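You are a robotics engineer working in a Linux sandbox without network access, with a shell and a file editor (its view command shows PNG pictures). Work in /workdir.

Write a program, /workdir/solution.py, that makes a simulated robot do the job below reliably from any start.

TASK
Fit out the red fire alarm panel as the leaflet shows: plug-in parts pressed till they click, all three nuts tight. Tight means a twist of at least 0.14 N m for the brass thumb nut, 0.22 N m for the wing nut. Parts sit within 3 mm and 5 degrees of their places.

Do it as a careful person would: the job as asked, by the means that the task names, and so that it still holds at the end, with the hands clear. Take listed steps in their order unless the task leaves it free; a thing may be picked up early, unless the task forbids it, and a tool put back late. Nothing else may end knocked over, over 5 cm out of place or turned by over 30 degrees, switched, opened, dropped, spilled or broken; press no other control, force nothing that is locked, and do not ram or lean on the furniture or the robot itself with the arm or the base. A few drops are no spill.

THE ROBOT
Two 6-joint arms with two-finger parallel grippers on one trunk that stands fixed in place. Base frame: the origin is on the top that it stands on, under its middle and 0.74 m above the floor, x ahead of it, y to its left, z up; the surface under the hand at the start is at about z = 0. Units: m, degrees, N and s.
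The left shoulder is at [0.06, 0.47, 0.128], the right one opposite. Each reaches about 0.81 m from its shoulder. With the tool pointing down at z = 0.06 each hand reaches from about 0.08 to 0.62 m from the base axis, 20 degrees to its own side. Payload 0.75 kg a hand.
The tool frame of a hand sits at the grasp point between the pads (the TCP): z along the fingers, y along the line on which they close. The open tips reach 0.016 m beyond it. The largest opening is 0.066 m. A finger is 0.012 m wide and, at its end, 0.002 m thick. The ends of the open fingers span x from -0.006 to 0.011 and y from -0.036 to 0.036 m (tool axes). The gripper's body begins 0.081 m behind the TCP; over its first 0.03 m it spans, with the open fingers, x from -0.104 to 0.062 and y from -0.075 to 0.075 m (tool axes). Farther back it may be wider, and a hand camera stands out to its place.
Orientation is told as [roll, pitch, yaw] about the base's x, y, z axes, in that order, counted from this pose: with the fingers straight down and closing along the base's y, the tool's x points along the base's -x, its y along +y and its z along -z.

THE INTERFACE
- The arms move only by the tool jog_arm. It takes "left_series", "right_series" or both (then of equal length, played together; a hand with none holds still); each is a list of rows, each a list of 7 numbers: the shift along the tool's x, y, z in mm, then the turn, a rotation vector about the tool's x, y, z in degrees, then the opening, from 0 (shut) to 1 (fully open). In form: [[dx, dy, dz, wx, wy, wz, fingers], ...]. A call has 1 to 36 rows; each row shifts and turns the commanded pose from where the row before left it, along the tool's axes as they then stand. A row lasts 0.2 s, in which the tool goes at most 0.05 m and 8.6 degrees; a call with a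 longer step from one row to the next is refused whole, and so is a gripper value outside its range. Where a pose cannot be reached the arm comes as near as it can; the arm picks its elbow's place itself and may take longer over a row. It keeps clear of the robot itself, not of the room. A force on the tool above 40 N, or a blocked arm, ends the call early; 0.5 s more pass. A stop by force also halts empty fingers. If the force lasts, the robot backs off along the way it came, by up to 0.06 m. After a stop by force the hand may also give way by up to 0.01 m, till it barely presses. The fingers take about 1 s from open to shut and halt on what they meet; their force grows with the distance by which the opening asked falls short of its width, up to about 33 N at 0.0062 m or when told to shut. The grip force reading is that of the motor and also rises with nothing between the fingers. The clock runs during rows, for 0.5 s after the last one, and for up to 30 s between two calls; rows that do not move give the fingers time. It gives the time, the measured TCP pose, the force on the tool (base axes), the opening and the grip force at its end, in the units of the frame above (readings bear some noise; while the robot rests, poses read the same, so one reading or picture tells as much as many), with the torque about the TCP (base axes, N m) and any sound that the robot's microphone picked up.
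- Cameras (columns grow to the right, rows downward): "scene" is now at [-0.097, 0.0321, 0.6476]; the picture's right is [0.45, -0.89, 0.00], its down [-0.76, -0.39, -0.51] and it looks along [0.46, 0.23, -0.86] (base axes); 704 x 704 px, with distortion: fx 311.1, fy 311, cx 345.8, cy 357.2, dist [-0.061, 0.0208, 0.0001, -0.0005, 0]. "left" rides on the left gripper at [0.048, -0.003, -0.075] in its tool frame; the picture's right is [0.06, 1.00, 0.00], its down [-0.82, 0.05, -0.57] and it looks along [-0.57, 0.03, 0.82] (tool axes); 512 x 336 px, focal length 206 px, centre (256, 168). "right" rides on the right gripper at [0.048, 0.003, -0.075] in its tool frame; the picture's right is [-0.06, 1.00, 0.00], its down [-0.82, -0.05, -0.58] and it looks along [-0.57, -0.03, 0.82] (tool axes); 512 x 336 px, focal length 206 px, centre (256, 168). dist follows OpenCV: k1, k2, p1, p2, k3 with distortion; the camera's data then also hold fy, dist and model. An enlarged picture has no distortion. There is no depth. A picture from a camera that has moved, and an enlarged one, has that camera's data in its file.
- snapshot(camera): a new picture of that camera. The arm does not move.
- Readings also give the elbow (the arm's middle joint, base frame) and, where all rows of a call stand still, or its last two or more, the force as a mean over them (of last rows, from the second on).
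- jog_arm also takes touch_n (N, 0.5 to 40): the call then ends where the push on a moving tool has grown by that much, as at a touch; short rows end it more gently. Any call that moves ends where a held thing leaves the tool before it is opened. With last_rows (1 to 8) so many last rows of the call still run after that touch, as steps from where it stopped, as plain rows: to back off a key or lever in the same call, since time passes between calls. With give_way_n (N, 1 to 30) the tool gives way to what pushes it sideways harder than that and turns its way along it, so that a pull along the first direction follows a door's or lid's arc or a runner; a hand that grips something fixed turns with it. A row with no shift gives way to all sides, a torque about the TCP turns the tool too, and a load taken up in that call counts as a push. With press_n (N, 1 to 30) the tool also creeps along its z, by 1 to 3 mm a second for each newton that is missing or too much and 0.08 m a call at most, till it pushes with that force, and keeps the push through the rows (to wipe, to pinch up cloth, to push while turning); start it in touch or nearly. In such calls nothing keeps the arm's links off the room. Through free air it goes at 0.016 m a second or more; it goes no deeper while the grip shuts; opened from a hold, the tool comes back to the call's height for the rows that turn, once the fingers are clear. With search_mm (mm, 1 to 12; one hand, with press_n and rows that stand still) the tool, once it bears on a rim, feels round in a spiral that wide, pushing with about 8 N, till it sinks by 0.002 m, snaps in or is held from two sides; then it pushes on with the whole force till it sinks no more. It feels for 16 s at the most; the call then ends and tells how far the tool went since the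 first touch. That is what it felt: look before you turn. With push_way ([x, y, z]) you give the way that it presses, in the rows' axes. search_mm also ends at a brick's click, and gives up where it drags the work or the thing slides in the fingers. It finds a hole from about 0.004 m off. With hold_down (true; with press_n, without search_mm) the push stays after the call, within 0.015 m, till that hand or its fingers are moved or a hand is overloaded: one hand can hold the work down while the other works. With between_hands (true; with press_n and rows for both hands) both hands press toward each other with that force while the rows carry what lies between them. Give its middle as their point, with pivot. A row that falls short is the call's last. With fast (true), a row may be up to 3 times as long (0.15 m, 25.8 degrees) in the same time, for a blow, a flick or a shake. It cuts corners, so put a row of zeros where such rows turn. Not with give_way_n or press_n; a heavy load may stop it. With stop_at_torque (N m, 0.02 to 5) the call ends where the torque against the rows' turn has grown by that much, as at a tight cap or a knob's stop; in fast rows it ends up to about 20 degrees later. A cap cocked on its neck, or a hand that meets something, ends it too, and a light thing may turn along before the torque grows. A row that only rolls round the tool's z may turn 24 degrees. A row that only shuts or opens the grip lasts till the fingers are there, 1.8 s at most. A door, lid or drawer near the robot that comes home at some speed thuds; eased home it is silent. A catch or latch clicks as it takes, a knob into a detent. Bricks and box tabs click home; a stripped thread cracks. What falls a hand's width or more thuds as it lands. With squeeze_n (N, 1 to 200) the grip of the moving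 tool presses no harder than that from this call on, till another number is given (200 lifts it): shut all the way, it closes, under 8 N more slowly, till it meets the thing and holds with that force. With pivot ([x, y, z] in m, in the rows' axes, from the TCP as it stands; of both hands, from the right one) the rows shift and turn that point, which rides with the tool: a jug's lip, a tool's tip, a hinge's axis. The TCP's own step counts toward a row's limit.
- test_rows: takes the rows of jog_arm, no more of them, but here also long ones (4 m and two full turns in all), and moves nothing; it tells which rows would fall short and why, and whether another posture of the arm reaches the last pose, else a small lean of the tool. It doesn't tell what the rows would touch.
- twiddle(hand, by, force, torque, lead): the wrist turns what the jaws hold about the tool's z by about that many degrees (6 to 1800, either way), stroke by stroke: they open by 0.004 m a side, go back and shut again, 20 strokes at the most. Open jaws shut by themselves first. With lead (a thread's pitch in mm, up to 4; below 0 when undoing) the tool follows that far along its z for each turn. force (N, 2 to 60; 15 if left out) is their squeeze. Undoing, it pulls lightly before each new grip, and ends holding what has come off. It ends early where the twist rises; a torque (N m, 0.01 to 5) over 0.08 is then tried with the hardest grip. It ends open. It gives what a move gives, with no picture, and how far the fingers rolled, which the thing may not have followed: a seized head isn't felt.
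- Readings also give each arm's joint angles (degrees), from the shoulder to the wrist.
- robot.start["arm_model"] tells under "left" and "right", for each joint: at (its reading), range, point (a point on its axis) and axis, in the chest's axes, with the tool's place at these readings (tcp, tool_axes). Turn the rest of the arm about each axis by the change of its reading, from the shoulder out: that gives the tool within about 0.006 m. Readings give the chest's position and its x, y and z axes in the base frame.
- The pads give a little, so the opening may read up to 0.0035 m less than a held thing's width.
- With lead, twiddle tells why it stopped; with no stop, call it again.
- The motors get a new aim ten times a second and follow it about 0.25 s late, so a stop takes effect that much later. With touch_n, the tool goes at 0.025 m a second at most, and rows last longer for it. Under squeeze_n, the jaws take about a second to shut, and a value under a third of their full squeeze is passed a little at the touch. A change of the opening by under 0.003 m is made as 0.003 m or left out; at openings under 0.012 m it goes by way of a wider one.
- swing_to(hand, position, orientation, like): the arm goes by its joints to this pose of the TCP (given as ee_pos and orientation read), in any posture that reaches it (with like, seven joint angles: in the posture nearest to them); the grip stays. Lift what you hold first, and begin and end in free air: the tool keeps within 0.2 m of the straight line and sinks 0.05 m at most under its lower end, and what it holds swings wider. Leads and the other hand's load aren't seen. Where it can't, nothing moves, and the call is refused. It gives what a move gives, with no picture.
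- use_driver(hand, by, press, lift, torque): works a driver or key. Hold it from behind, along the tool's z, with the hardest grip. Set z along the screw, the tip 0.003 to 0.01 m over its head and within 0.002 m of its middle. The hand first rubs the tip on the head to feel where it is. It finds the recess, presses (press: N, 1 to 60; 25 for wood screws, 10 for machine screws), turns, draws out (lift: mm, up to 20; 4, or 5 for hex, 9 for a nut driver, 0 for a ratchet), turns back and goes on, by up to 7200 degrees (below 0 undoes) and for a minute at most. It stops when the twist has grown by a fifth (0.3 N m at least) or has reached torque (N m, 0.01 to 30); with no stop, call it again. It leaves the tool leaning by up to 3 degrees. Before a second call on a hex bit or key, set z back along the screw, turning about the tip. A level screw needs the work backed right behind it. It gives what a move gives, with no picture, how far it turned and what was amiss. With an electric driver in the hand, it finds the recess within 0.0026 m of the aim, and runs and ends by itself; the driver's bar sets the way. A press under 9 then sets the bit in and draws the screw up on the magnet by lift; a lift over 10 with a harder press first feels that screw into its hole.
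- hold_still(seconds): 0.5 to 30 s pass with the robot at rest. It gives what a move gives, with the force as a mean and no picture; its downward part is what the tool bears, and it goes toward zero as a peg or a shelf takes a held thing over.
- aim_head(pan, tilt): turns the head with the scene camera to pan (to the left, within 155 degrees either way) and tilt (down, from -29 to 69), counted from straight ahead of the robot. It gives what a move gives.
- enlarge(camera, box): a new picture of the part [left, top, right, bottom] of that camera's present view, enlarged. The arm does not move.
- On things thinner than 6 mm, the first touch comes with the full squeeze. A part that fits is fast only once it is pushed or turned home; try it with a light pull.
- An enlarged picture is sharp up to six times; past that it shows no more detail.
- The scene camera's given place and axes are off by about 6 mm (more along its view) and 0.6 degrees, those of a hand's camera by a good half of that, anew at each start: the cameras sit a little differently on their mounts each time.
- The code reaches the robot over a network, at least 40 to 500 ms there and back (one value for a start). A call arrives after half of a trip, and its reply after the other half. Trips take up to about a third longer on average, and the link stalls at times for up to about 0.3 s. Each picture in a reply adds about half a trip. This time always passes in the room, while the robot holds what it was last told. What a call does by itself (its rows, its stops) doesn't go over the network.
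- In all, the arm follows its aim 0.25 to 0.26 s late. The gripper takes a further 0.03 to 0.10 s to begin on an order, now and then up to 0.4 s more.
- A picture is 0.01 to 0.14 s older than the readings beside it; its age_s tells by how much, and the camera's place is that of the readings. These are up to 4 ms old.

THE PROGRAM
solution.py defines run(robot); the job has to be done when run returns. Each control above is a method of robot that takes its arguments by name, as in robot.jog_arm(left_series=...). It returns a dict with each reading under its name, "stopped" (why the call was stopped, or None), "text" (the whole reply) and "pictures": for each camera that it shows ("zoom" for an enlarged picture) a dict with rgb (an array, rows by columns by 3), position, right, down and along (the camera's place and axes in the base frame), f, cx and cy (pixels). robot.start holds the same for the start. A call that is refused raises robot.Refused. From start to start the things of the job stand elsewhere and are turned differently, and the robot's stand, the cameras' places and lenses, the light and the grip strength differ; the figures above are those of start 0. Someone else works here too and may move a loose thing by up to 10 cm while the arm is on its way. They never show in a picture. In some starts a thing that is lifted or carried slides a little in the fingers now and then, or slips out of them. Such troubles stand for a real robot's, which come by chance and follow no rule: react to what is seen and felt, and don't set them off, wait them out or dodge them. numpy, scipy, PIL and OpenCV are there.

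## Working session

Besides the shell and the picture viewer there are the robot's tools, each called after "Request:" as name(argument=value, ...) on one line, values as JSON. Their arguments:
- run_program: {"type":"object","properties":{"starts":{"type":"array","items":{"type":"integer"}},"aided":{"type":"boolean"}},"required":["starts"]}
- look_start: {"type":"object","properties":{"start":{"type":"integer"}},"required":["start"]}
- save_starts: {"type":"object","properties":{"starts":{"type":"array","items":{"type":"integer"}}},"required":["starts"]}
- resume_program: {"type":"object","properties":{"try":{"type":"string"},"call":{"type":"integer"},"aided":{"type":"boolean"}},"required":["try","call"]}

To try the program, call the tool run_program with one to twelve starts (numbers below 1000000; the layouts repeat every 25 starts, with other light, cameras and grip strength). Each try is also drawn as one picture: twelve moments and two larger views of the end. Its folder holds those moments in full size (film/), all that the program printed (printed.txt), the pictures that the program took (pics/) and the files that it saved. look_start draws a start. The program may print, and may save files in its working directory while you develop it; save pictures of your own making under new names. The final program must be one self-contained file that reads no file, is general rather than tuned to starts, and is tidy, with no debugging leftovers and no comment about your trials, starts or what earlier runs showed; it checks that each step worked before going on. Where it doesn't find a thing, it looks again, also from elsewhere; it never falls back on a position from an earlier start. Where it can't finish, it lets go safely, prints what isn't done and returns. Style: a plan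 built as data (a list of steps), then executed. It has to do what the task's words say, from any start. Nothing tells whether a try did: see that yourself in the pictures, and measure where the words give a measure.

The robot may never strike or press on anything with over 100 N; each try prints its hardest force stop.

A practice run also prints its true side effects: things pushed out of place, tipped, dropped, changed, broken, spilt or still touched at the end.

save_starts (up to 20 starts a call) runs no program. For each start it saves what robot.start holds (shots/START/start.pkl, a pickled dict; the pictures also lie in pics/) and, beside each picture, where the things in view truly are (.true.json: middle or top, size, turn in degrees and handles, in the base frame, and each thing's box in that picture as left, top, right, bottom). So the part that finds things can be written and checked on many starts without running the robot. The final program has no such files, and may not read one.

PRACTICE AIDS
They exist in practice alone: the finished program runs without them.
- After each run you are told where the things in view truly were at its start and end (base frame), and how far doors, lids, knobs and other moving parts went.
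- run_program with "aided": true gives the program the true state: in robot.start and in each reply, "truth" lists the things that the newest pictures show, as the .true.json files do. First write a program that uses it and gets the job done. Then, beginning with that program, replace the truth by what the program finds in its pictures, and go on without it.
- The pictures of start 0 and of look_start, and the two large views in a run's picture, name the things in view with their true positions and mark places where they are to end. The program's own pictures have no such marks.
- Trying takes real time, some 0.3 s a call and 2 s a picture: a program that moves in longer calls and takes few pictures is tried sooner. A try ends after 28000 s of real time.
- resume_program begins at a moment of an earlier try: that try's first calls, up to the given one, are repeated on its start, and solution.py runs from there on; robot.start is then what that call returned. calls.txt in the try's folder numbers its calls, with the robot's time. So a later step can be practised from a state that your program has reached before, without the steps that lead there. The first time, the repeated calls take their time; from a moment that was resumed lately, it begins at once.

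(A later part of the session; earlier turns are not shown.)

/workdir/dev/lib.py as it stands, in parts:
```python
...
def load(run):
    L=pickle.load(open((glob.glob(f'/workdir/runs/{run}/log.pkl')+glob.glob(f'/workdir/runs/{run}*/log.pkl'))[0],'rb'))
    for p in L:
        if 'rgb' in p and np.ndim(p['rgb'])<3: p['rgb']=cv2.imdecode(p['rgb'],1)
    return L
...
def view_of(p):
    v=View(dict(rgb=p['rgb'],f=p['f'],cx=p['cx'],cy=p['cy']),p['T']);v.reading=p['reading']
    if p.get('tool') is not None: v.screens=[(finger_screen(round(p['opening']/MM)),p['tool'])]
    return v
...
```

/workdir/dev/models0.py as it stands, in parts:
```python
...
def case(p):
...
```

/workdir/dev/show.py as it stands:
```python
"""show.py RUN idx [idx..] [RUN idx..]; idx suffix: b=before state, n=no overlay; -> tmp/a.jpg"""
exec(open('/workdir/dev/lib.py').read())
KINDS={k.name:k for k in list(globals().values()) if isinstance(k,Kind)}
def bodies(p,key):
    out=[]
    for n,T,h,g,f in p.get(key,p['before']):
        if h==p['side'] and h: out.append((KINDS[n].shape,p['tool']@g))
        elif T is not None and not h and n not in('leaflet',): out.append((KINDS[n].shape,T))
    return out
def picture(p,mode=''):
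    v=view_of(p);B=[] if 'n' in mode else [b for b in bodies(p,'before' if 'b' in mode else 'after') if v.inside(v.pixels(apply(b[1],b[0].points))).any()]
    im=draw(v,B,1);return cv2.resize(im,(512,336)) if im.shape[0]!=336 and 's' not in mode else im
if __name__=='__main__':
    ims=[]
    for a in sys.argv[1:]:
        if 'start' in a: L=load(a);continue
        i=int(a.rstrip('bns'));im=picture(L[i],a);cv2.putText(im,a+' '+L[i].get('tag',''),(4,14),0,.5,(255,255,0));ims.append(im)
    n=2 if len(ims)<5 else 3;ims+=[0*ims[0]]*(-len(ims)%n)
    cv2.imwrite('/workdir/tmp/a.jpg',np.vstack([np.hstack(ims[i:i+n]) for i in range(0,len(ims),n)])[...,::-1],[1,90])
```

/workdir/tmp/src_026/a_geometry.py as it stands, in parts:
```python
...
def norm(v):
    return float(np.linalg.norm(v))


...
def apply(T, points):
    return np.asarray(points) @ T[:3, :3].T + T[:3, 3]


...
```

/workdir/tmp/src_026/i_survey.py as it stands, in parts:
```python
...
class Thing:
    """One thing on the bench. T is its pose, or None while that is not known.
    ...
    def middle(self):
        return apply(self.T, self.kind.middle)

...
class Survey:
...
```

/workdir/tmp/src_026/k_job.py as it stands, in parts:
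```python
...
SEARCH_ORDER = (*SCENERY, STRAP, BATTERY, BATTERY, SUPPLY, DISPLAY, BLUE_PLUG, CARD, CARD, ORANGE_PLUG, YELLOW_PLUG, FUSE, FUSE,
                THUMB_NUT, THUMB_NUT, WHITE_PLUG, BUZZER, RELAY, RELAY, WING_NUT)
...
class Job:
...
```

```bash
cd /workdir && cat > tmp/t63.py <<'EOF'
"""truth for surveys: where each part was when first gripped successfully -> tmp/truth.pkl"""
exec(open('/workdir/dev/replay.py').read())
res={}
for d in sorted(glob.glob('runs/02[1356]_start*')):
    run=d[5:]
    try: L=pickle.load(open(d+'/log.pkl','rb'))
    except Exception: continue
    idx=[i for i,p in enumerate(L) if p.get('tag')=='survey']
    if len(idx)<2: continue
    j=idx[1];names=[s[0] for s in L[j]['after']];true={}
    for p in L[j:]:
        for k,(n,T,h,g,f) in enumerate(p['before']):
            if h and k not in true: true[k]=T
    found=[(n,T) for n,T,*_ in L[j]['after']]
    bad=[]
    for k,T in true.items():
        m=apply(T,KINDS[names[k]].middle)
        ds=[norm((apply(F,KINDS[n].middle)-m)[:2]) for n,F in found if n==names[k] and F is not None]
        if not ds or min(ds)>.02: bad.append(f"{names[k]}@{(m[:2]*1000).round().astype(int).tolist()}"+(' None' if found[k][1] is None else f" {min(ds)*1000:.0f}"))
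    res[run]=dict(j=j,true=[(names[k],T) for k,T in true.items()],pics=[p for p in L[j-9:j+1] if p['side']=='scene'],case=L[j]['after'][0][1])
    print(run,len(true),bad)
pickle.dump(res,open('tmp/truth.pkl','wb'))
EOF
python3 tmp/t63.py
```

```text
021_start12 0 []
021_start13 20 []
021_start14 20 ['thumb nut@[523, -260] 73', 'wing nut@[270, -76] 38']
021_start15 4 []
021_start16 19 []
021_start17 19 ['thumb nut@[45, -120] 493']
021_start18 19 ['circuit board@[11, 255] 51', 'display@[480, -351] 156']
021_start20 20 ['relay@[469, -286] 491', 'wing nut@[521, -148] 695']
021_start21 20 []
021_start22 20 []
021_start23 20 []
023_start24 20 []
023_start27 16 ['blue plug@[101, -94] 66']
023_start32 20 ['thumb nut@[472, 129] 67', 'relay@[460, 80] None']
023_start33 16 []
023_start37 20 []
023_start39 20 []
023_start40 20 []
023_start41 20 ['thumb nut@[73, -60] 79', 'relay@[475, -176] None']
023_start42 19 ['blue plug@[520, -290] 84']
023_start43 20 []
023_start44 20 ['blue plug@[88, 129] 70']
023_start45 20 ['relay@[467, -288] None']
025_start75 20 []
025_start76 20 []
025_start77 20 ['power supply@[102, 270] 80']
025_start78 20 []
025_start79 20 []
025_start80 20 []
025_start81 20 ['display@[531, -305] 81']
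025_start82 20 ['relay@[460, 83] 329']
025_start83 20 []
025_start84 20 ['display@[376, -36] 693']
025_start85 20 []
025_start86 20 []
026_start88 20 []
026_start89 20 []
026_start90 20 []
026_start91 19 ['thumb nut@[63, -68] 88', 'relay@[476, -179] None']
026_start92 20 ['thumb nut@[523, -198] 77']
026_start93 19 ['orange plug@[313, -303] 70', 'battery@[404, 296] 219']
026_start94 20 ['relay@[465, 121] 204']
026_start95 20 ['relay@[470, -286] 490', 'relay@[194, 7] 89']
026_start96 20 ['thumb nut@[550, -282] 58']
026_start97 20 []
026_start98 20 []
```

```bash
cd /workdir && cat > tmp/t64.py <<'EOF'
"""rerun first full survey offline; usage: t64.py [-v kind] runs..."""
exec(open('/workdir/dev/replay.py').read())
R=pickle.load(open('/workdir/tmp/truth.pkl','rb'))
args=sys.argv[1:];verbose=None
if args and args[0]=='-v': verbose=args[1];args=args[2:]
runs=[r for r in R if any(a in r for a in args)] if args else list(R)
class H:
    def __init__(s,pics): s.pics=pics
    def survey(s): return [view_of({**p,'rgb':cv2.imdecode(p['rgb'],1)}) for p in s.pics]
_loc=Survey.locate;SC={}
def loc(s,kind,spot,view,yaw,anyhow):
    f=_loc(s,kind,spot,view,yaw,anyhow)
    if f.T is not None: SC[f.T.tobytes()]=f.score
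    if kind.name==verbose: print('   ',(spot[:2]*1000).round(),anyhow,round(f.score,2),None if f.T is None else ((apply(f.T,kind.middle)*1000).round(),f.T[2,:3].round(1),f.count))
    return f
Survey.locate=loc
for run in runs:
    r=R[run];J=Job.__new__(Job);J.things=[Thing(k) for k in SEARCH_ORDER];J.case=J.things[0];J.case.fitted=J.case.examined=True;J.case.T=r['case'];J.arms=[];J.head=H(r['pics'])
    t0=time.process_time();J.survey();o=[];low=[]
    for t in J.things:
        if not t.kind.grips: continue
        if t.T is None: o.append(t.kind.name+' None');continue
        ds=[norm((apply(T,t.kind.middle)-t.middle)[:2]) for n,T in r['true'] if n==t.kind.name];sc=SC.get(t.T.tobytes(),-1)
        if ds and min(ds)>.02: o.append(f"{t.kind.name} {sc:.2f} off {min(ds)*1000:.0f} at {(t.middle[:2]*1000).round().astype(int).tolist()}")
        elif sc<.52: low.append(f'{t.kind.name} {sc:.2f}')
    print(run,f'{time.process_time()-t0:.0f}s',o,'weak',low,flush=True)
EOF
python3 tmp/t64.py -v battery 026_start93 & python3 tmp/t64.py -v display 025_start84 > tmp/o2.txt; wait; cat tmp/o2.txt; sed -n '/^def fingertip_on/,/^def travel_path/p' src/j_planning.py
```

```text
    [616. 416.] False 0.81 (array([594., 405.,  30.]), array([ 0., -0.,  1.]), 174)
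    [ 428. -251.] False 0.3 (array([ 436., -262.,   36.]), array([-0.,  0.,  1.]), 144)
    [ 438. -319.] False 0.21 (array([ 419., -306.,   37.]), array([-0., -0.,  1.]), 144)
    [123. 293.] False 0.22 (array([122., 311.,  35.]), array([-0., -0.,  1.]), 154)
    [ 326. -364.] False 0.19 (array([ 287., -329.,   36.]), array([0., 0., 1.]), 168)
    [ 275. -367.] False 0.26 (array([ 246., -319.,   36.]), array([-0., -0.,  1.]), 174)
    [ 426. -248.] True 0.25 (array([ 434., -215.,   34.]), array([-0.3,  0.2,  0.9]), 129)
    [123. 293.] True 0.33 (array([116., 307.,  16.]), array([-0.3,  0.9, -0.2]), 139)
    [ 438. -322.] True 0.55 (array([ 464., -341.,   26.]), array([ 0.3,  0.9, -0.1]), 136)
026_start93 24s ['battery 0.55 off 640 at [464, -341]', 'orange plug 0.83 off 70 at [383, -299]'] weak ['display 0.34']
    [583.  39.] False 0.17 (array([605.,  49.,  11.]), array([0.1, 0. , 1. ]), 420)
    [ 216. -101.] False 0.24 (array([224., -82.,  16.]), array([-0.1, -0. ,  1. ]), 352)
    [127. 643.] False 0.22 (array([152., 645.,  11.]), array([ 0., -0.,  1.]), 266)
    [184. 599.] False 0.2 (array([192., 631.,  11.]), array([-0.,  0.,  1.]), 227)
    [ 94. 316.] False 0.11 (array([ 82., 336.,  11.]), array([-0.1, -0.1,  1. ]), 398)
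    [583.  39.] True 0.22 (array([582.,  64.,  33.]), array([-0. ,  1. ,  0.1]), 210)
    [ 216. -101.] True 0.26 (array([242., -96.,  14.]), array([-0.5,  0.4, -0.8]), 151)
    [127. 643.] True 0.19 (array([157., 651.,  11.]), array([-0. ,  0.1,  1. ]), 195)
    [184. 599.] True 0.37 (array([192., 648.,  20.]), array([-1. ,  0.1, -0. ]), 101)
    [712.  55.] True 0.31 (array([654.,  73.,  24.]), array([-1., -0.,  0.]), 104)
    [362. -22.] True 0.83 (array([376., -36.,  17.]), array([0., 0., 1.]), 398)
025_start84 26s [] weak []
def fingertip_on(arms, others, thing):
    """The arm with which shut fingers can bear on the middle of a seated thing's top, and its tool in the thing's frame."""
    top = thing.T @ shift(z=thing.kind.size[2])
    tools = np.array([top @ turn(z=yaw * DEG) @ turn(y=pitch * DEG) @ pose(axes=TOOL_DOWN) @ shift(-PAD_MIDDLE, 0, -TIP)
                      for yaw in range(0, 360, 15) for pitch in (0, -10, 10, -20, 20, -30, 30)])
    costs = np.array([reach_cost(arm, tools) for arm in arms]) + 10 * tilts(tools) ** 2
    costs += crowding_cost(tools, np.zeros(len(tools), int), obstacles(others))
    if not np.isfinite(costs.min()):
        raise Trouble(f"the {thing.kind.name} cannot be pressed")
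    arm, tool = np.unravel_index(costs.argmin(), costs.shape)
    return arms[arm], inverse(thing.T) @ tools[tool]


def overlook(arm, point, things):
    """A pose of the tool from which its camera sees the bench round a point from above, or None."""
    tools = np.array([pose(point) @ turn(z=yaw * DEG) @ turn(y=pitch * DEG) @ pose(axes=TOOL_DOWN) @ shift(z=-0.19)
                      for yaw in range(0, 360, 15) for pitch in (-30, -15, 0, 15, 30)])
    cost = pose_cost(arm, tools) + 2 * tilts(tools) + np.abs(tools[:, 0, 1])
    cost[clearance(blocks(tools, hand_boxes(0, 66) + np.r_[0, 0, 0, [0.015] * 3]), obstacles(things)) < 6 * MM] = np.inf
    return tools[cost.argmin()] if np.isfinite(cost.min()) else None


def outlooks(arm, case):
    """Many different joints at which a hand, high over the bench, has the case in view; from afar if it must be."""
    for slant, farthest in ((45, 400), (65, 480), (75, 600), (80, 750)):
        tools, low, high = [], (-180, -35, -40, -50, -30, 220), (180, slant, 40, 50, 30, farthest)
        for yaw, pitch, roll, x, y, away in np.random.default_rng(0).uniform(low, high, (4000, 6)):
            R = turn(z=yaw * DEG) @ turn(y=pitch * DEG) @ turn(x=roll * DEG) @ pose(axes=TOOL_DOWN)
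            tools.append(pose(apply(case, np.array([x, y, 20]) * MM)) @ R @ pose(-arm.mount[:3, 3] - away * MM * np.array([-0.28, 0, 0.96])))
        tools = np.array(tools)
        tools = tools[pose_cost(arm, tools) < 1]
        hands = blocks(tools, hand_boxes(0, 66))
        low, high = (hands[..., :3] - extents(hands)).min(1), (hands[..., :3] + extents(hands)).max(1)
        tools = tools[(low[:, 2] > 0.125) & (low[:, 0] > 0.08) & (high[:, 0] < 0.5)]
        if len(tools) > 30:
            break
    return list(joint_angles(arm.shoulder, tools[:150]))


def viewpoint(arm, thing, others, near):
    """A pose of the tool, not far from some joints, from which its camera sees a thing's telling faces aslant."""
    tools = []
    for yaw, pitch, slant, away in itertools.product(range(0, 360, 15), (-45, -25, 0, 25), (18, 38), (0.15, 0.2)):
        R = turn(z=yaw * DEG) @ turn(y=pitch * DEG) @ pose(axes=TOOL_DOWN)
        sight = np.array([-math.sin(slant * DEG), 0, math.cos(slant * DEG)])
        tools.append(pose(thing.middle) @ R @ pose(-arm.mount[:3, 3] - (away + thing.kind.size.max() / 3) * sight))
    tools = np.array(tools)
    eyes, q = (tools @ arm.mount)[:, :3, 3], joint_angles(arm.shoulder, tools)
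    sights = unit(thing.middle - eyes)
    faces = thing.T[:3, :1] if thing.kind is CARD else thing.T[:3, thing.kind.turns:3] if thing.kind.marked and thing.kind.turns < 3 else UP[:, None]
    telling = np.abs(sights @ faces).min(1)
    cost = pose_cost(arm, tools) + 0.3 * np.nan_to_num(np.abs(q - near)).max(1) + 8 * np.linalg.norm(eyes - thing.middle, axis=1)
    cost += 8 * np.maximum(0.55 - telling, 0) + 3 * np.abs(sights[:, 2] + 0.8)
    roomy = hand_boxes(0, 66) + np.r_[0, 0, 0, [0.01] * 3]
    order = np.argsort(cost)[:min(60, np.isfinite(cost).sum())]
    order = order[clearance(blocks(tools[order], roomy), obstacles([thing, *others])) > 6 * MM][:15]
    if not len(order):
        raise Trouble(f"the {thing.kind.name} cannot be looked at")
    spots = apply(thing.T, thing.kind.middle + 0.35 * thing.kind.size * list(itertools.product((-1, 0, 1), repeat=3)))
    for i in order:
        view = View(arm.lens, tools[i] @ arm.mount)
        cost[i] += 6 * np.mean(view.cast(view.pixels(spots), bodies_near(others, thing.middle))[0] < view.depth(spots))
    return tools[order[cost[order].argmin()]]


def peephole(arm, tool, load, point, fixed):
    """A pose of the tool beside a given one, from which its camera sees a point past the fingers and what they hold."""
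    offsets = np.array([spot for away in (20, 30, 40) for spot in circle(0, 0, 2 * away * MM, 0, 12)])
    tools, own = np.array([pose(offset) @ tool for offset in offsets]), carried_blocks(arm, arm.jaws, load)
    cost = pose_cost(arm, tools) + 30 * np.linalg.norm(offsets, axis=1)
    cost[clearance(np.array([moved(own, T) for T in tools]), fixed) < 6 * MM] = np.inf
    spots = point + np.array([(0, 0, 0), *circle(0, 0, 0.01, 0, 8), *circle(0, 0, 0.02, 0, 8)])
    for i, T in enumerate(tools):
        view = View(arm.lens, T @ arm.mount)
        pixels = view.pixels(spots)
        hidden = view.cast(pixels, [(load.shape, T @ load.grasp), (finger_screen(round(arm.opening / MM)), T)])[1] >= 0
        cost[i] += 10 * np.mean(hidden | ~view.inside(pixels, 15)) + 2 * norm(unit(point - view.T[:3, 3])[:2])
    return tools[cost.argmin()] if np.isfinite(cost.min()) else tool


def carried_blocks(arm, jaws, load):
    """The room that a hand needs, with what it holds, while its fingers go to an opening."""
    own = blocks(np.eye(4), hand_boxes(*sorted(round(width / MM) for width in (jaws, arm.opening))))
    return own if load is None else np.vstack([own, blocks(load.grasp, load.kind.hull)])


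def moved(own, T):
    return np.c_[apply(T, own[:, :3]), own[:, 3:6], (T[:3, :3] @ own[:, 6:].reshape(-1, 3, 3)).reshape(-1, 9)]


def headroom(arm, T, own, fixed):
    """The least rise over a pose at which the hand has room all round."""
    rises = np.arange(0, 0.125, 0.008)
    tools = np.array([shift(z=z) @ T for z in rises])
    within_reach = np.logical_and.accumulate(np.isfinite(posture_cost(joint_angles(arm.shoulder, tools))) | (rises == 0))
    gap = clearance(np.array([moved(own, tool) for tool in tools[within_reach]]), fixed)
    return rises[np.argmax(np.minimum(gap, 11 * MM) - 0.04 * rises[within_reach])]


def travel_path(arm, goal, own, fixed):
```

```bash
cd /workdir; wc src/*.py; cat dev/ed.py
```

```text
   109    365   2777 src/a_geometry.py
   102    659   5126 src/b_solids.py
   240   2319  15017 src/c_models.py
   367   2474  19520 src/d_vision.py
    46    302   2209 src/e_kinematics.py
   282   1818  14907 src/f_arm.py
   142    878   7339 src/g_calibration.py
    64    470   3303 src/h_clearance.py
   252   1879  15024 src/i_survey.py
   446   3552  27575 src/j_planning.py
   668   4059  35724 src/k_job.py
    41    259   2033 src/l_plan.py
  2759  19034 150554 total
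def sub(f,a,b):
    f='/workdir/'+(f if '/' in f else __import__('glob').glob('src/'+f+'_*.py',root_dir='/workdir')[0]);s=open(f).read();assert s.count(a)==1,(f,a,s.count(a));open(f,'w').write(s.replace(a,b))
def between(f,a,b,new):
    """replaces from a up to (not including) b"""
    f='/workdir/'+(f if '/' in f else __import__('glob').glob('src/'+f+'_*.py',root_dir='/workdir')[0]);s=open(f).read();assert s.count(a)==1,(f,a,s.count(a));i=s.index(a);j=s.index(b,i+1) if b else len(s);open(f,'w').write(s[:i]+new+s[j:])
```

```bash
cd /workdir; cat src/e_kinematics.py; cat src/i_survey.py
```

```text
# ---------------------------------------------------------------------------
# Kinematics. A chain is the shoulder's pose and six joints, all counted as on the right arm.
# ---------------------------------------------------------------------------

ELBOW = np.array([0.0598, 0.0, 0.3])
FOREARM = 0.2999
WRIST_TO_TOOL = 0.1997
JOINT_LOW = np.array([-175, -104, 2, -175, -105, -175]) * DEG
JOINT_HIGH = np.array([175, 70, 178, 175, 126, 175]) * DEG


def joint_frames(shoulder, q):
    """The frame after each joint, and last the tool's."""
    steps = (turn(z=q[0]), turn(y=q[1]), shift(*ELBOW) @ turn(y=q[2]), shift(z=FOREARM) @ turn(z=q[3]),
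             turn(y=q[4]), turn(z=q[5]), shift(z=WRIST_TO_TOOL))
    return list(itertools.accumulate(steps, np.matmul, initial=shoulder))[1:]


def tool_pose(shoulder, q):
    return joint_frames(shoulder, q)[-1]


def joint_rates(shoulder, q):
    """The tool's step for a turn of each joint."""
    *frames, tool = joint_frames(shoulder, q)
    axes = np.array([T[:3, k] for T, k in zip(frames, (2, 1, 1, 2, 1, 2))])
    return np.c_[np.cross(axes, [tool[:3, 3] - T[:3, 3] for T in frames]), axes].T


def joint_angles(shoulder, T):
    """The joints for one or many tool poses, elbow up and wrist bent down; not numbers where out of reach."""
    T = inverse(shoulder) @ T
    x, y, z = np.moveaxis(T[..., :3, 3] - WRIST_TO_TOOL * T[..., :3, 2], -1, 0)
    upper, lead = norm(ELBOW), math.atan2(ELBOW[0], ELBOW[2])
    out = np.hypot(x, y)
    cosine = (out ** 2 + z ** 2 - upper ** 2 - FOREARM ** 2) / (2 * upper * FOREARM)
    bend = np.arccos(np.where(np.abs(cosine) <= 1, cosine, np.nan))
    waist = np.arctan2(y, x)
    rise = np.arctan2(out, z) - np.arctan2(FOREARM * np.sin(bend), upper + FOREARM * np.cos(bend))
    c, s, cp, sp = np.cos(waist), np.sin(waist), np.cos(rise + bend), np.sin(rise + bend)
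    forearm = np.stack([c * cp, s * cp, -sp, -s, c, 0 * c, c * sp, s * sp, cp], -1).reshape(*waist.shape, 3, 3)
    W = forearm @ T[..., :3, :3]
    return np.stack([waist, rise - lead, bend + lead, np.arctan2(W[..., 1, 2], W[..., 0, 2]),
                     np.arccos(np.clip(W[..., 2, 2], -1, 1)), np.arctan2(W[..., 2, 1], -W[..., 2, 0])], -1)


# ---------------------------------------------------------------------------
# Finding things: pictures are laid onto a map of the bench, on which colour and edges tell where to look closer.
# ---------------------------------------------------------------------------

SUPPORTS, FACING_ROBOT = (MAT, REST, CASE, BOARD), (LEAFLET, NEIGHBOUR)
WORKPLACE_HALF_WIDTH = 0.57
ROBOT_BLOCKS = blocks(np.eye(4), spans([span(5, 0, 100, 100, 0, 15), span(-20, 0, 100, 66, 0, 250)]
                                       + [span(60, y, *size) for y in (-470, 470)
                                          for size in ((204, 130, 0, 12), (130, 204, 0, 12), (124, 124, 0, 100))]))


class Thing:
    """One thing on the bench. T is its pose, or None while that is not known.

    While a hand holds it, grasp is its pose in the tool's frame, and gripped that pose as it was planned."""

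    def __init__(self, kind):
        self.kind, self.T = kind, None
        self.votes, self.examined, self.fitted, self.wound, self.secured = None, False, False, False, False
        self.holder, self.grasp, self.gripped, self.width, self.askew = None, None, None, 0, False
        self.last_seen, self.bound_for, self.misses, self.failures = None, None, [], 0

    def doubt(self):
        """It was not seen where it should be: it is looked at once more if it had been examined, else sought."""
        if not self.examined:
            self.misses.append(self.middle)
            self.last_seen, self.T = self.T, None
        self.examined = False

    @property
    def shape(self):
        """A block's marks count once it is known which way up it is."""
        return self.kind.shape if self.kind.marked and self.votes is None else self.kind.close

    @property
    def middle(self):
        return apply(self.T, self.kind.middle)

    @property
    def body(self):
        return self.shape, self.T

    @property
    def blocks(self):
        return blocks(self.T, self.kind.hull)


def placed(things):
    return [thing for thing in things if thing.T is not None and not thing.holder]


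def bodies_near(things, point, reach=0.07):
    return [t.body for t in placed(things) if norm(t.middle - point) < reach + norm(t.kind.size) / 2]


def ground_at(things, point):
    """The height of what a loose part at this spot would lie on."""
    levels = [0.0]
    for thing in placed(things):
        if thing.kind in SUPPORTS and (np.abs(apply(inverse(thing.T), point)[:2]) < thing.kind.hull[0, 3:5]).all():
            levels.append(thing.T[2, 3] + 2 * thing.kind.hull[0, 5])
    return max(levels)


class Survey:
    CELL, LEVEL, CORNER, CELLS = 1.5 * MM, 0.01, np.array([-0.02, -0.64]), (489, 1060)
    GOOD, FAIR, SURE = 0.33, 0.42, 0.52

    def __init__(self, views, things):
        self.views, self.things = views, things
        self.points = self.point(np.moveaxis(np.indices(self.CELLS, np.float32), 0, -1))
        self.source, margin = np.full(self.CELLS, -1, np.int8), np.zeros(self.CELLS, np.float32)
        tones = np.zeros((*self.CELLS, 3), np.float32)
        for i, view in enumerate(views):
            pixels = view.pixels(self.points)
            inside = np.minimum(pixels, np.array([view.width, view.height]) - 1 - pixels).min(2)
            better = (inside > margin) & (view.depth(self.points) > 0.03) & ~view.behind(view.screens, pixels, 9)
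            tones[better], margin[better], self.source[better] = view.sample(view.tones, pixels)[better], inside[better], i
        self.seen = cv2.erode((self.source >= 0).astype(np.uint8), np.ones((5, 5))) > 0
        self.edges = edge_maps(tones, 0.012 + views[0].grain)
        bare = self.seen & ~self.covered(placed(things)) & (np.abs(self.points[..., 0] - 0.3) < 0.25)
        self.bench = np.median(tones[bare if bare.any() else self.seen], axis=0)
        self.tints = self.tint(tones)

    def point(self, cells):
        flat = self.CORNER.astype(np.float32) + np.float32(self.CELL) * cells
        return np.concatenate([flat, np.full_like(flat[..., :1], self.LEVEL)], -1)

    def tint(self, tones):
        return (tones - self.bench) @ np.array([[1 / 3, 1, 0], [1 / 3, -1, 1], [1 / 3, 0, -1]], np.float32)

    def paint(self, outlines, filled):
        """The cells onto which the cameras see these sets of points."""
        result = np.zeros(self.CELLS, bool)
        for i, view in enumerate(self.views):
            mask, eye = np.zeros(self.CELLS, np.uint8), view.T[:3, 3]
            for points in outlines:
                flat = eye + (points - eye) * ((eye[2] - self.LEVEL) / np.maximum(eye[2] - points[:, 2:], 0.05))
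                cells = np.rint((flat[:, :2] - self.CORNER) / self.CELL).astype(np.int32)
                if filled:
                    cv2.fillConvexPoly(mask, cv2.convexHull(cells[:, ::-1]), 1)
                else:
                    mask[tuple(cells[((cells >= 0) & (cells < self.CELLS)).all(1)].T)] = 1
            result |= (self.source == i) & (mask if filled else cv2.dilate(mask, np.ones((4, 4)))).astype(bool)
        return result

    def covered(self, things):
        return self.paint(corners_of(np.vstack([ROBOT_BLOCKS, *(thing.blocks for thing in things)])), True)

    def enclosure(self, free):
        """How far each cell is ringed, at the distance of a small part's outline, by edges."""
        sides = []
        for k, edges in enumerate(self.edges):
            way = np.array([math.cos(k * math.pi / 8), math.sin(k * math.pi / 8)])

            def stroke(start, end):
                ends = (tuple(int(round(v)) for v in 11 + at) for at in (start, end))
                return cv2.line(np.zeros((23, 23), np.uint8), *ends, 1)

            along = stroke(3 * way[::-1] * (1, -1), 3 * way[::-1] * (-1, 1))[8:15, 8:15].astype(np.float32)
            edges = cv2.filter2D(edges * free, -1, along / along.sum())
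            sides.append([cv2.dilate(edges, stroke(4 * sign * way, 10.5 * sign * way), borderValue=0) for sign in (-1, 1)])
        rings = [(sum(four) - np.maximum.reduce(four)) / 3 for four in (sides[k] + sides[k + 4] for k in range(4))]
        return cv2.GaussianBlur(np.maximum.reduce(rings), (0, 0), 2)

    def oddness(self, free):
        """How much each cell differs from the bench, or from the flat thing, that lies beneath it."""
        zones, result = np.zeros(self.CELLS, np.int8), np.zeros(self.CELLS, np.float32)
        for i, thing in enumerate((t for t in placed(self.things) if t.kind in SUPPORTS), 1):
            zones[self.paint(corners_of(thing.blocks[:1]), True)] = i
        for i in np.unique(zones[free]):
            plain = zone = free & (zones == i)
            for limit in (0.3, 0.12, 0.12):
                share = cv2.blur(plain.astype(np.float32), (45, 45))[..., None] + 1e-4
                change = np.linalg.norm(self.tints - cv2.blur(self.tints * plain[..., None], (45, 45)) / share, axis=2)
                plain = zone & (change < limit)
            result[zone] = (change ** 4 / (change ** 4 + 0.11 ** 4))[zone]
        return result

    @staticmethod
    def likeness(kind, tints):
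        """How well tints go with a kind of thing; where it glares, its colour is washed out."""
        leeway = np.array([kind.tint[3], *[0.06 + 0.17 * norm(kind.tint[1:3])] * 2], np.float32)
        usual = [kind.tint[:3], kind.tint[:3] * (1, 0.2, 0.65) + (0.7, 0, 0)][:1 + (kind is THUMB_NUT)]
        return np.exp(-0.5 * np.min([(((tints - tint.astype(np.float32)) / leeway) ** 2).sum(-1) for tint in usual], 0))

    def cue(self, kind, free):
        """For each cell, how likely a thing of this kind is there, and for a flat one how it would be turned."""
        alike, texture = self.likeness(kind, self.tints), np.maximum.reduce(self.edges)
        if kind.size.max() < CARD.size.max():
            unlined = ~self.paint([apply(t.T, t.kind.shape.points) for t in placed(self.things) if t.kind in SUPPORTS], False)
            odd = np.abs(cv2.GaussianBlur(alike * self.oddness(free & unlined), (0, 0), 6))
            return np.sqrt(odd) * (self.enclosure(free & unlined) + 0.01) * free, None
        if kind in (SUPPLY, DISPLAY, BATTERY, CARD):
            marks = np.sqrt(alike) * texture if kind in (SUPPLY, DISPLAY) else alike
            return cv2.GaussianBlur(marks * free, (0, 0), kind.size.max() / 5 / self.CELL) * free, None
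        marks = np.where(free, texture if kind is LEAFLET else np.sqrt(alike), 0.3 * (kind is REST))
        coarse = cv2.resize(marks, None, fx=1 / 3, fy=1 / 3, interpolation=cv2.INTER_AREA)
        half = kind.size[:2] * (1, 2.8 if kind is LEAFLET else 1) / 2
        reach = int(norm(half + 0.02) / self.CELL / 3)
        grid = np.moveaxis(np.indices((2 * reach + 1,) * 2) - reach, 0, -1) * 3 * self.CELL
        yaws, matches = (np.arange(-98, -81, 4) if kind in FACING_ROBOT else np.arange(0, 180, 4)) * DEG, []
        for yaw in yaws:
            beyond = (np.abs(grid @ turn(z=yaw)[:2, :2]) - half).max(2)
            template = (beyond < 0) - 1.0 * ((beyond > 0) & (beyond < 0.02))
            matches.append(cv2.filter2D(coarse, -1, template.astype(np.float32), borderType=cv2.BORDER_CONSTANT))
        return tuple(cv2.resize(m, self.CELLS[::-1], interpolation=cv2.INTER_NEAREST)
                     for m in (np.max(matches, 0), yaws[np.argmax(matches, 0)]))

    def best_views(self, point):
        return sorted(self.views, key=lambda v: -np.min([p := v.pixels(point), (v.width, v.height) - p]))

    def settle(self, kind, T, others):
        """Fits a thing from a rough pose; its score counts edges and colour."""
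        radius, leaning = norm(kind.size) / 2, kind is BOARD or np.abs(T[2, :3]).max() < math.cos(3 * DEG)
        views = self.best_views(apply(T, kind.middle))
        views = [view for view in views if norm(view.T[:3, 3] - views[0].T[:3, 3]) < MM][:1 if radius < 0.1 else 2]
        tips = 4 * DEG if leaning or radius < 0.045 else 0.4 * DEG
        stiffness = doubt((0.01, 0.01, 6 * MM if leaning and radius > 0.03 else 1.5 * MM), (tips, tips, 0.2))
        fit = refine(views, kind.shape, T, stiffness, others, (4, 2.2, 1.3) if radius < 0.06 else (9, 5, 2.5, 1.3))
        fit.score -= borrowed(views[0], kind.shape, fit.T, others) if kind.grips else 0
        spots = apply(fit.T, kind.middle + kind.size * np.random.default_rng(0).uniform(-0.45, 0.45, (150, 3)))
        pixels = views[0].pixels(spots)
        pixels = pixels[views[0].inside(pixels)]
        pixels = pixels[views[0].cast(pixels, [(kind.shape, fit.T), *others])[1] == 0]
        alike = self.likeness(kind, self.tint(views[0].sample(views[0].tones, pixels))) if len(pixels) > 20 else [0]
        fit.score *= min(1.0, float(np.percentile(alike, 75)) / 0.5) ** 0.5
        return fit

    def locate(self, kind, spot, view, yaw, anyhow):
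        """The best fit of a thing near a spot of the map, lying as it mostly does or anyhow."""
        others = [] if kind is CASE else bodies_near(self.things, spot)
        radius, poses = norm(kind.size) / 2, []
        for rest in kind.rests if anyhow or kind in (THUMB_NUT, WING_NUT) else kind.rests[:1]:
            ground = 8 * MM if kind is BOARD else 0 if yaw is not None else ground_at(self.things, spot)
            height = apply(kind.resting(rest, 0, 0, ground), kind.middle)[2]
            x, y, _ = view.on_level(view.pixels(spot), min(height, 0.015) if kind in SUPPORTS else height)
            whole = 360 / max(kind.turns if abs(rest[2, 2]) > 0.9 else 1, 2 if kind.marked or kind in FACING_ROBOT else 1)
            if yaw is None:
                yaws = np.arange(0, whole, 15 if radius < 0.03 else 10) * DEG
            else:
                yaws = yaw + np.add.outer(np.arange(0, whole, 180), (-3, 0, 3)).ravel() * DEG
            poses += [kind.resting(turn(z=a) @ rest, x, y, ground) for a in yaws]
        reach, grain = min(12 * MM + 0.3 * radius, 0.03), max(0.9 * MM, radius / 40)
        starts = search(view, kind.shape, poses, reach, others, grain, keep=4 if yaw is None else 2)
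        starts = [T for score, T in starts if score > 0.8 * starts[0][0]]
        if kind is BOARD:
            starts = [T @ turn(y=a * DEG) for T in starts[:1] for a in (0, 7, -7)] + starts[1:]
        fit = max((self.settle(kind, T, others) for T in starts), key=lambda f: f.score, default=Fit(None))
        if anyhow and kind.grips and 0.15 < fit.score < self.SURE:
            fit = fit_leaning(view, kind.shape, fit, lambda T: self.settle(kind, T, others), others, grain)
        return fit

    def confirm(self, thing):
        """Checks that a thing is still about where it was; forgets its place if it is not."""
        kind, view, T, thing.T = thing.kind, self.best_views(thing.middle)[0], thing.T, None
        others = [] if kind in SUPPORTS else bodies_near(self.things, T[:3, 3])
        starts = search(view, kind.shape, [T], 5 * MM + 0.06 * kind.size.max(), others, 1.2 * MM, keep=1)
        fit = self.settle(kind, starts[0][1], others) if starts else Fit(None)
        thing.T, thing.last_seen = fit.T if fit.score > self.GOOD else None, T

    def spots(self, kind, anywhere):
        """Where to look for a thing of this kind, the likeliest first: (point, view, yaw)."""
        beneath = () if kind in SUPPORTS else SUPPORTS if anywhere else (MAT, REST)
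        free = self.seen & ~self.covered([t for t in placed(self.things) if t.kind not in beneath])
        for centre in [t for t in placed(self.things) if t.kind in (CASE, LEAFLET) and kind is not NEIGHBOUR][-1:]:
            free &= np.abs(self.points[..., 1] - centre.T[1, 3]) < WORKPLACE_HALF_WIDTH
        cue, yaws = self.cue(kind, free)
        apart = int(np.clip(0.3 * kind.size.max(), 0.012, 0.035) / self.CELL)
        if yaws is None:
            cue = cue * (cue == cv2.dilate(cue, np.ones((apart, apart))))
        while cue.max() > 0:
            cell = np.unravel_index(cue.argmax(), cue.shape)
            cv2.circle(cue, (int(cell[1]), int(cell[0])), apart, 0, -1)
            yield self.points[cell].astype(float), self.views[self.source[cell]], None if yaws is None else yaws[cell]

    def find(self, thing, least_score, anywhere=False, tries=None):
        """Looks for a thing where and how it mostly lies, or else in every way."""
        kind, best = thing.kind, Fit(None, least_score)
        enough = self.FAIR if kind in (*SUPPORTS, NEIGHBOUR) else self.SURE
        for spot, view, yaw in itertools.islice(self.spots(kind, anywhere), tries or (9 if anywhere else 5)):
            fit = self.locate(kind, spot, view, yaw, anywhere)
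            if fit.score > best.score:
                middle = apply(fit.T, kind.middle)
                fit.score -= 0.08 * sum(norm(p - middle) < 0.014 for p in thing.misses)
                taken = any(norm(t.middle - middle) < 0.012 for t in placed(self.things) if t.kind not in SUPPORTS)
                best = fit if fit.score > best.score and not taken else best
            if best.T is not None and best.score > enough:
                break
        thing.T, thing.votes, thing.examined = best.T, None, False
```

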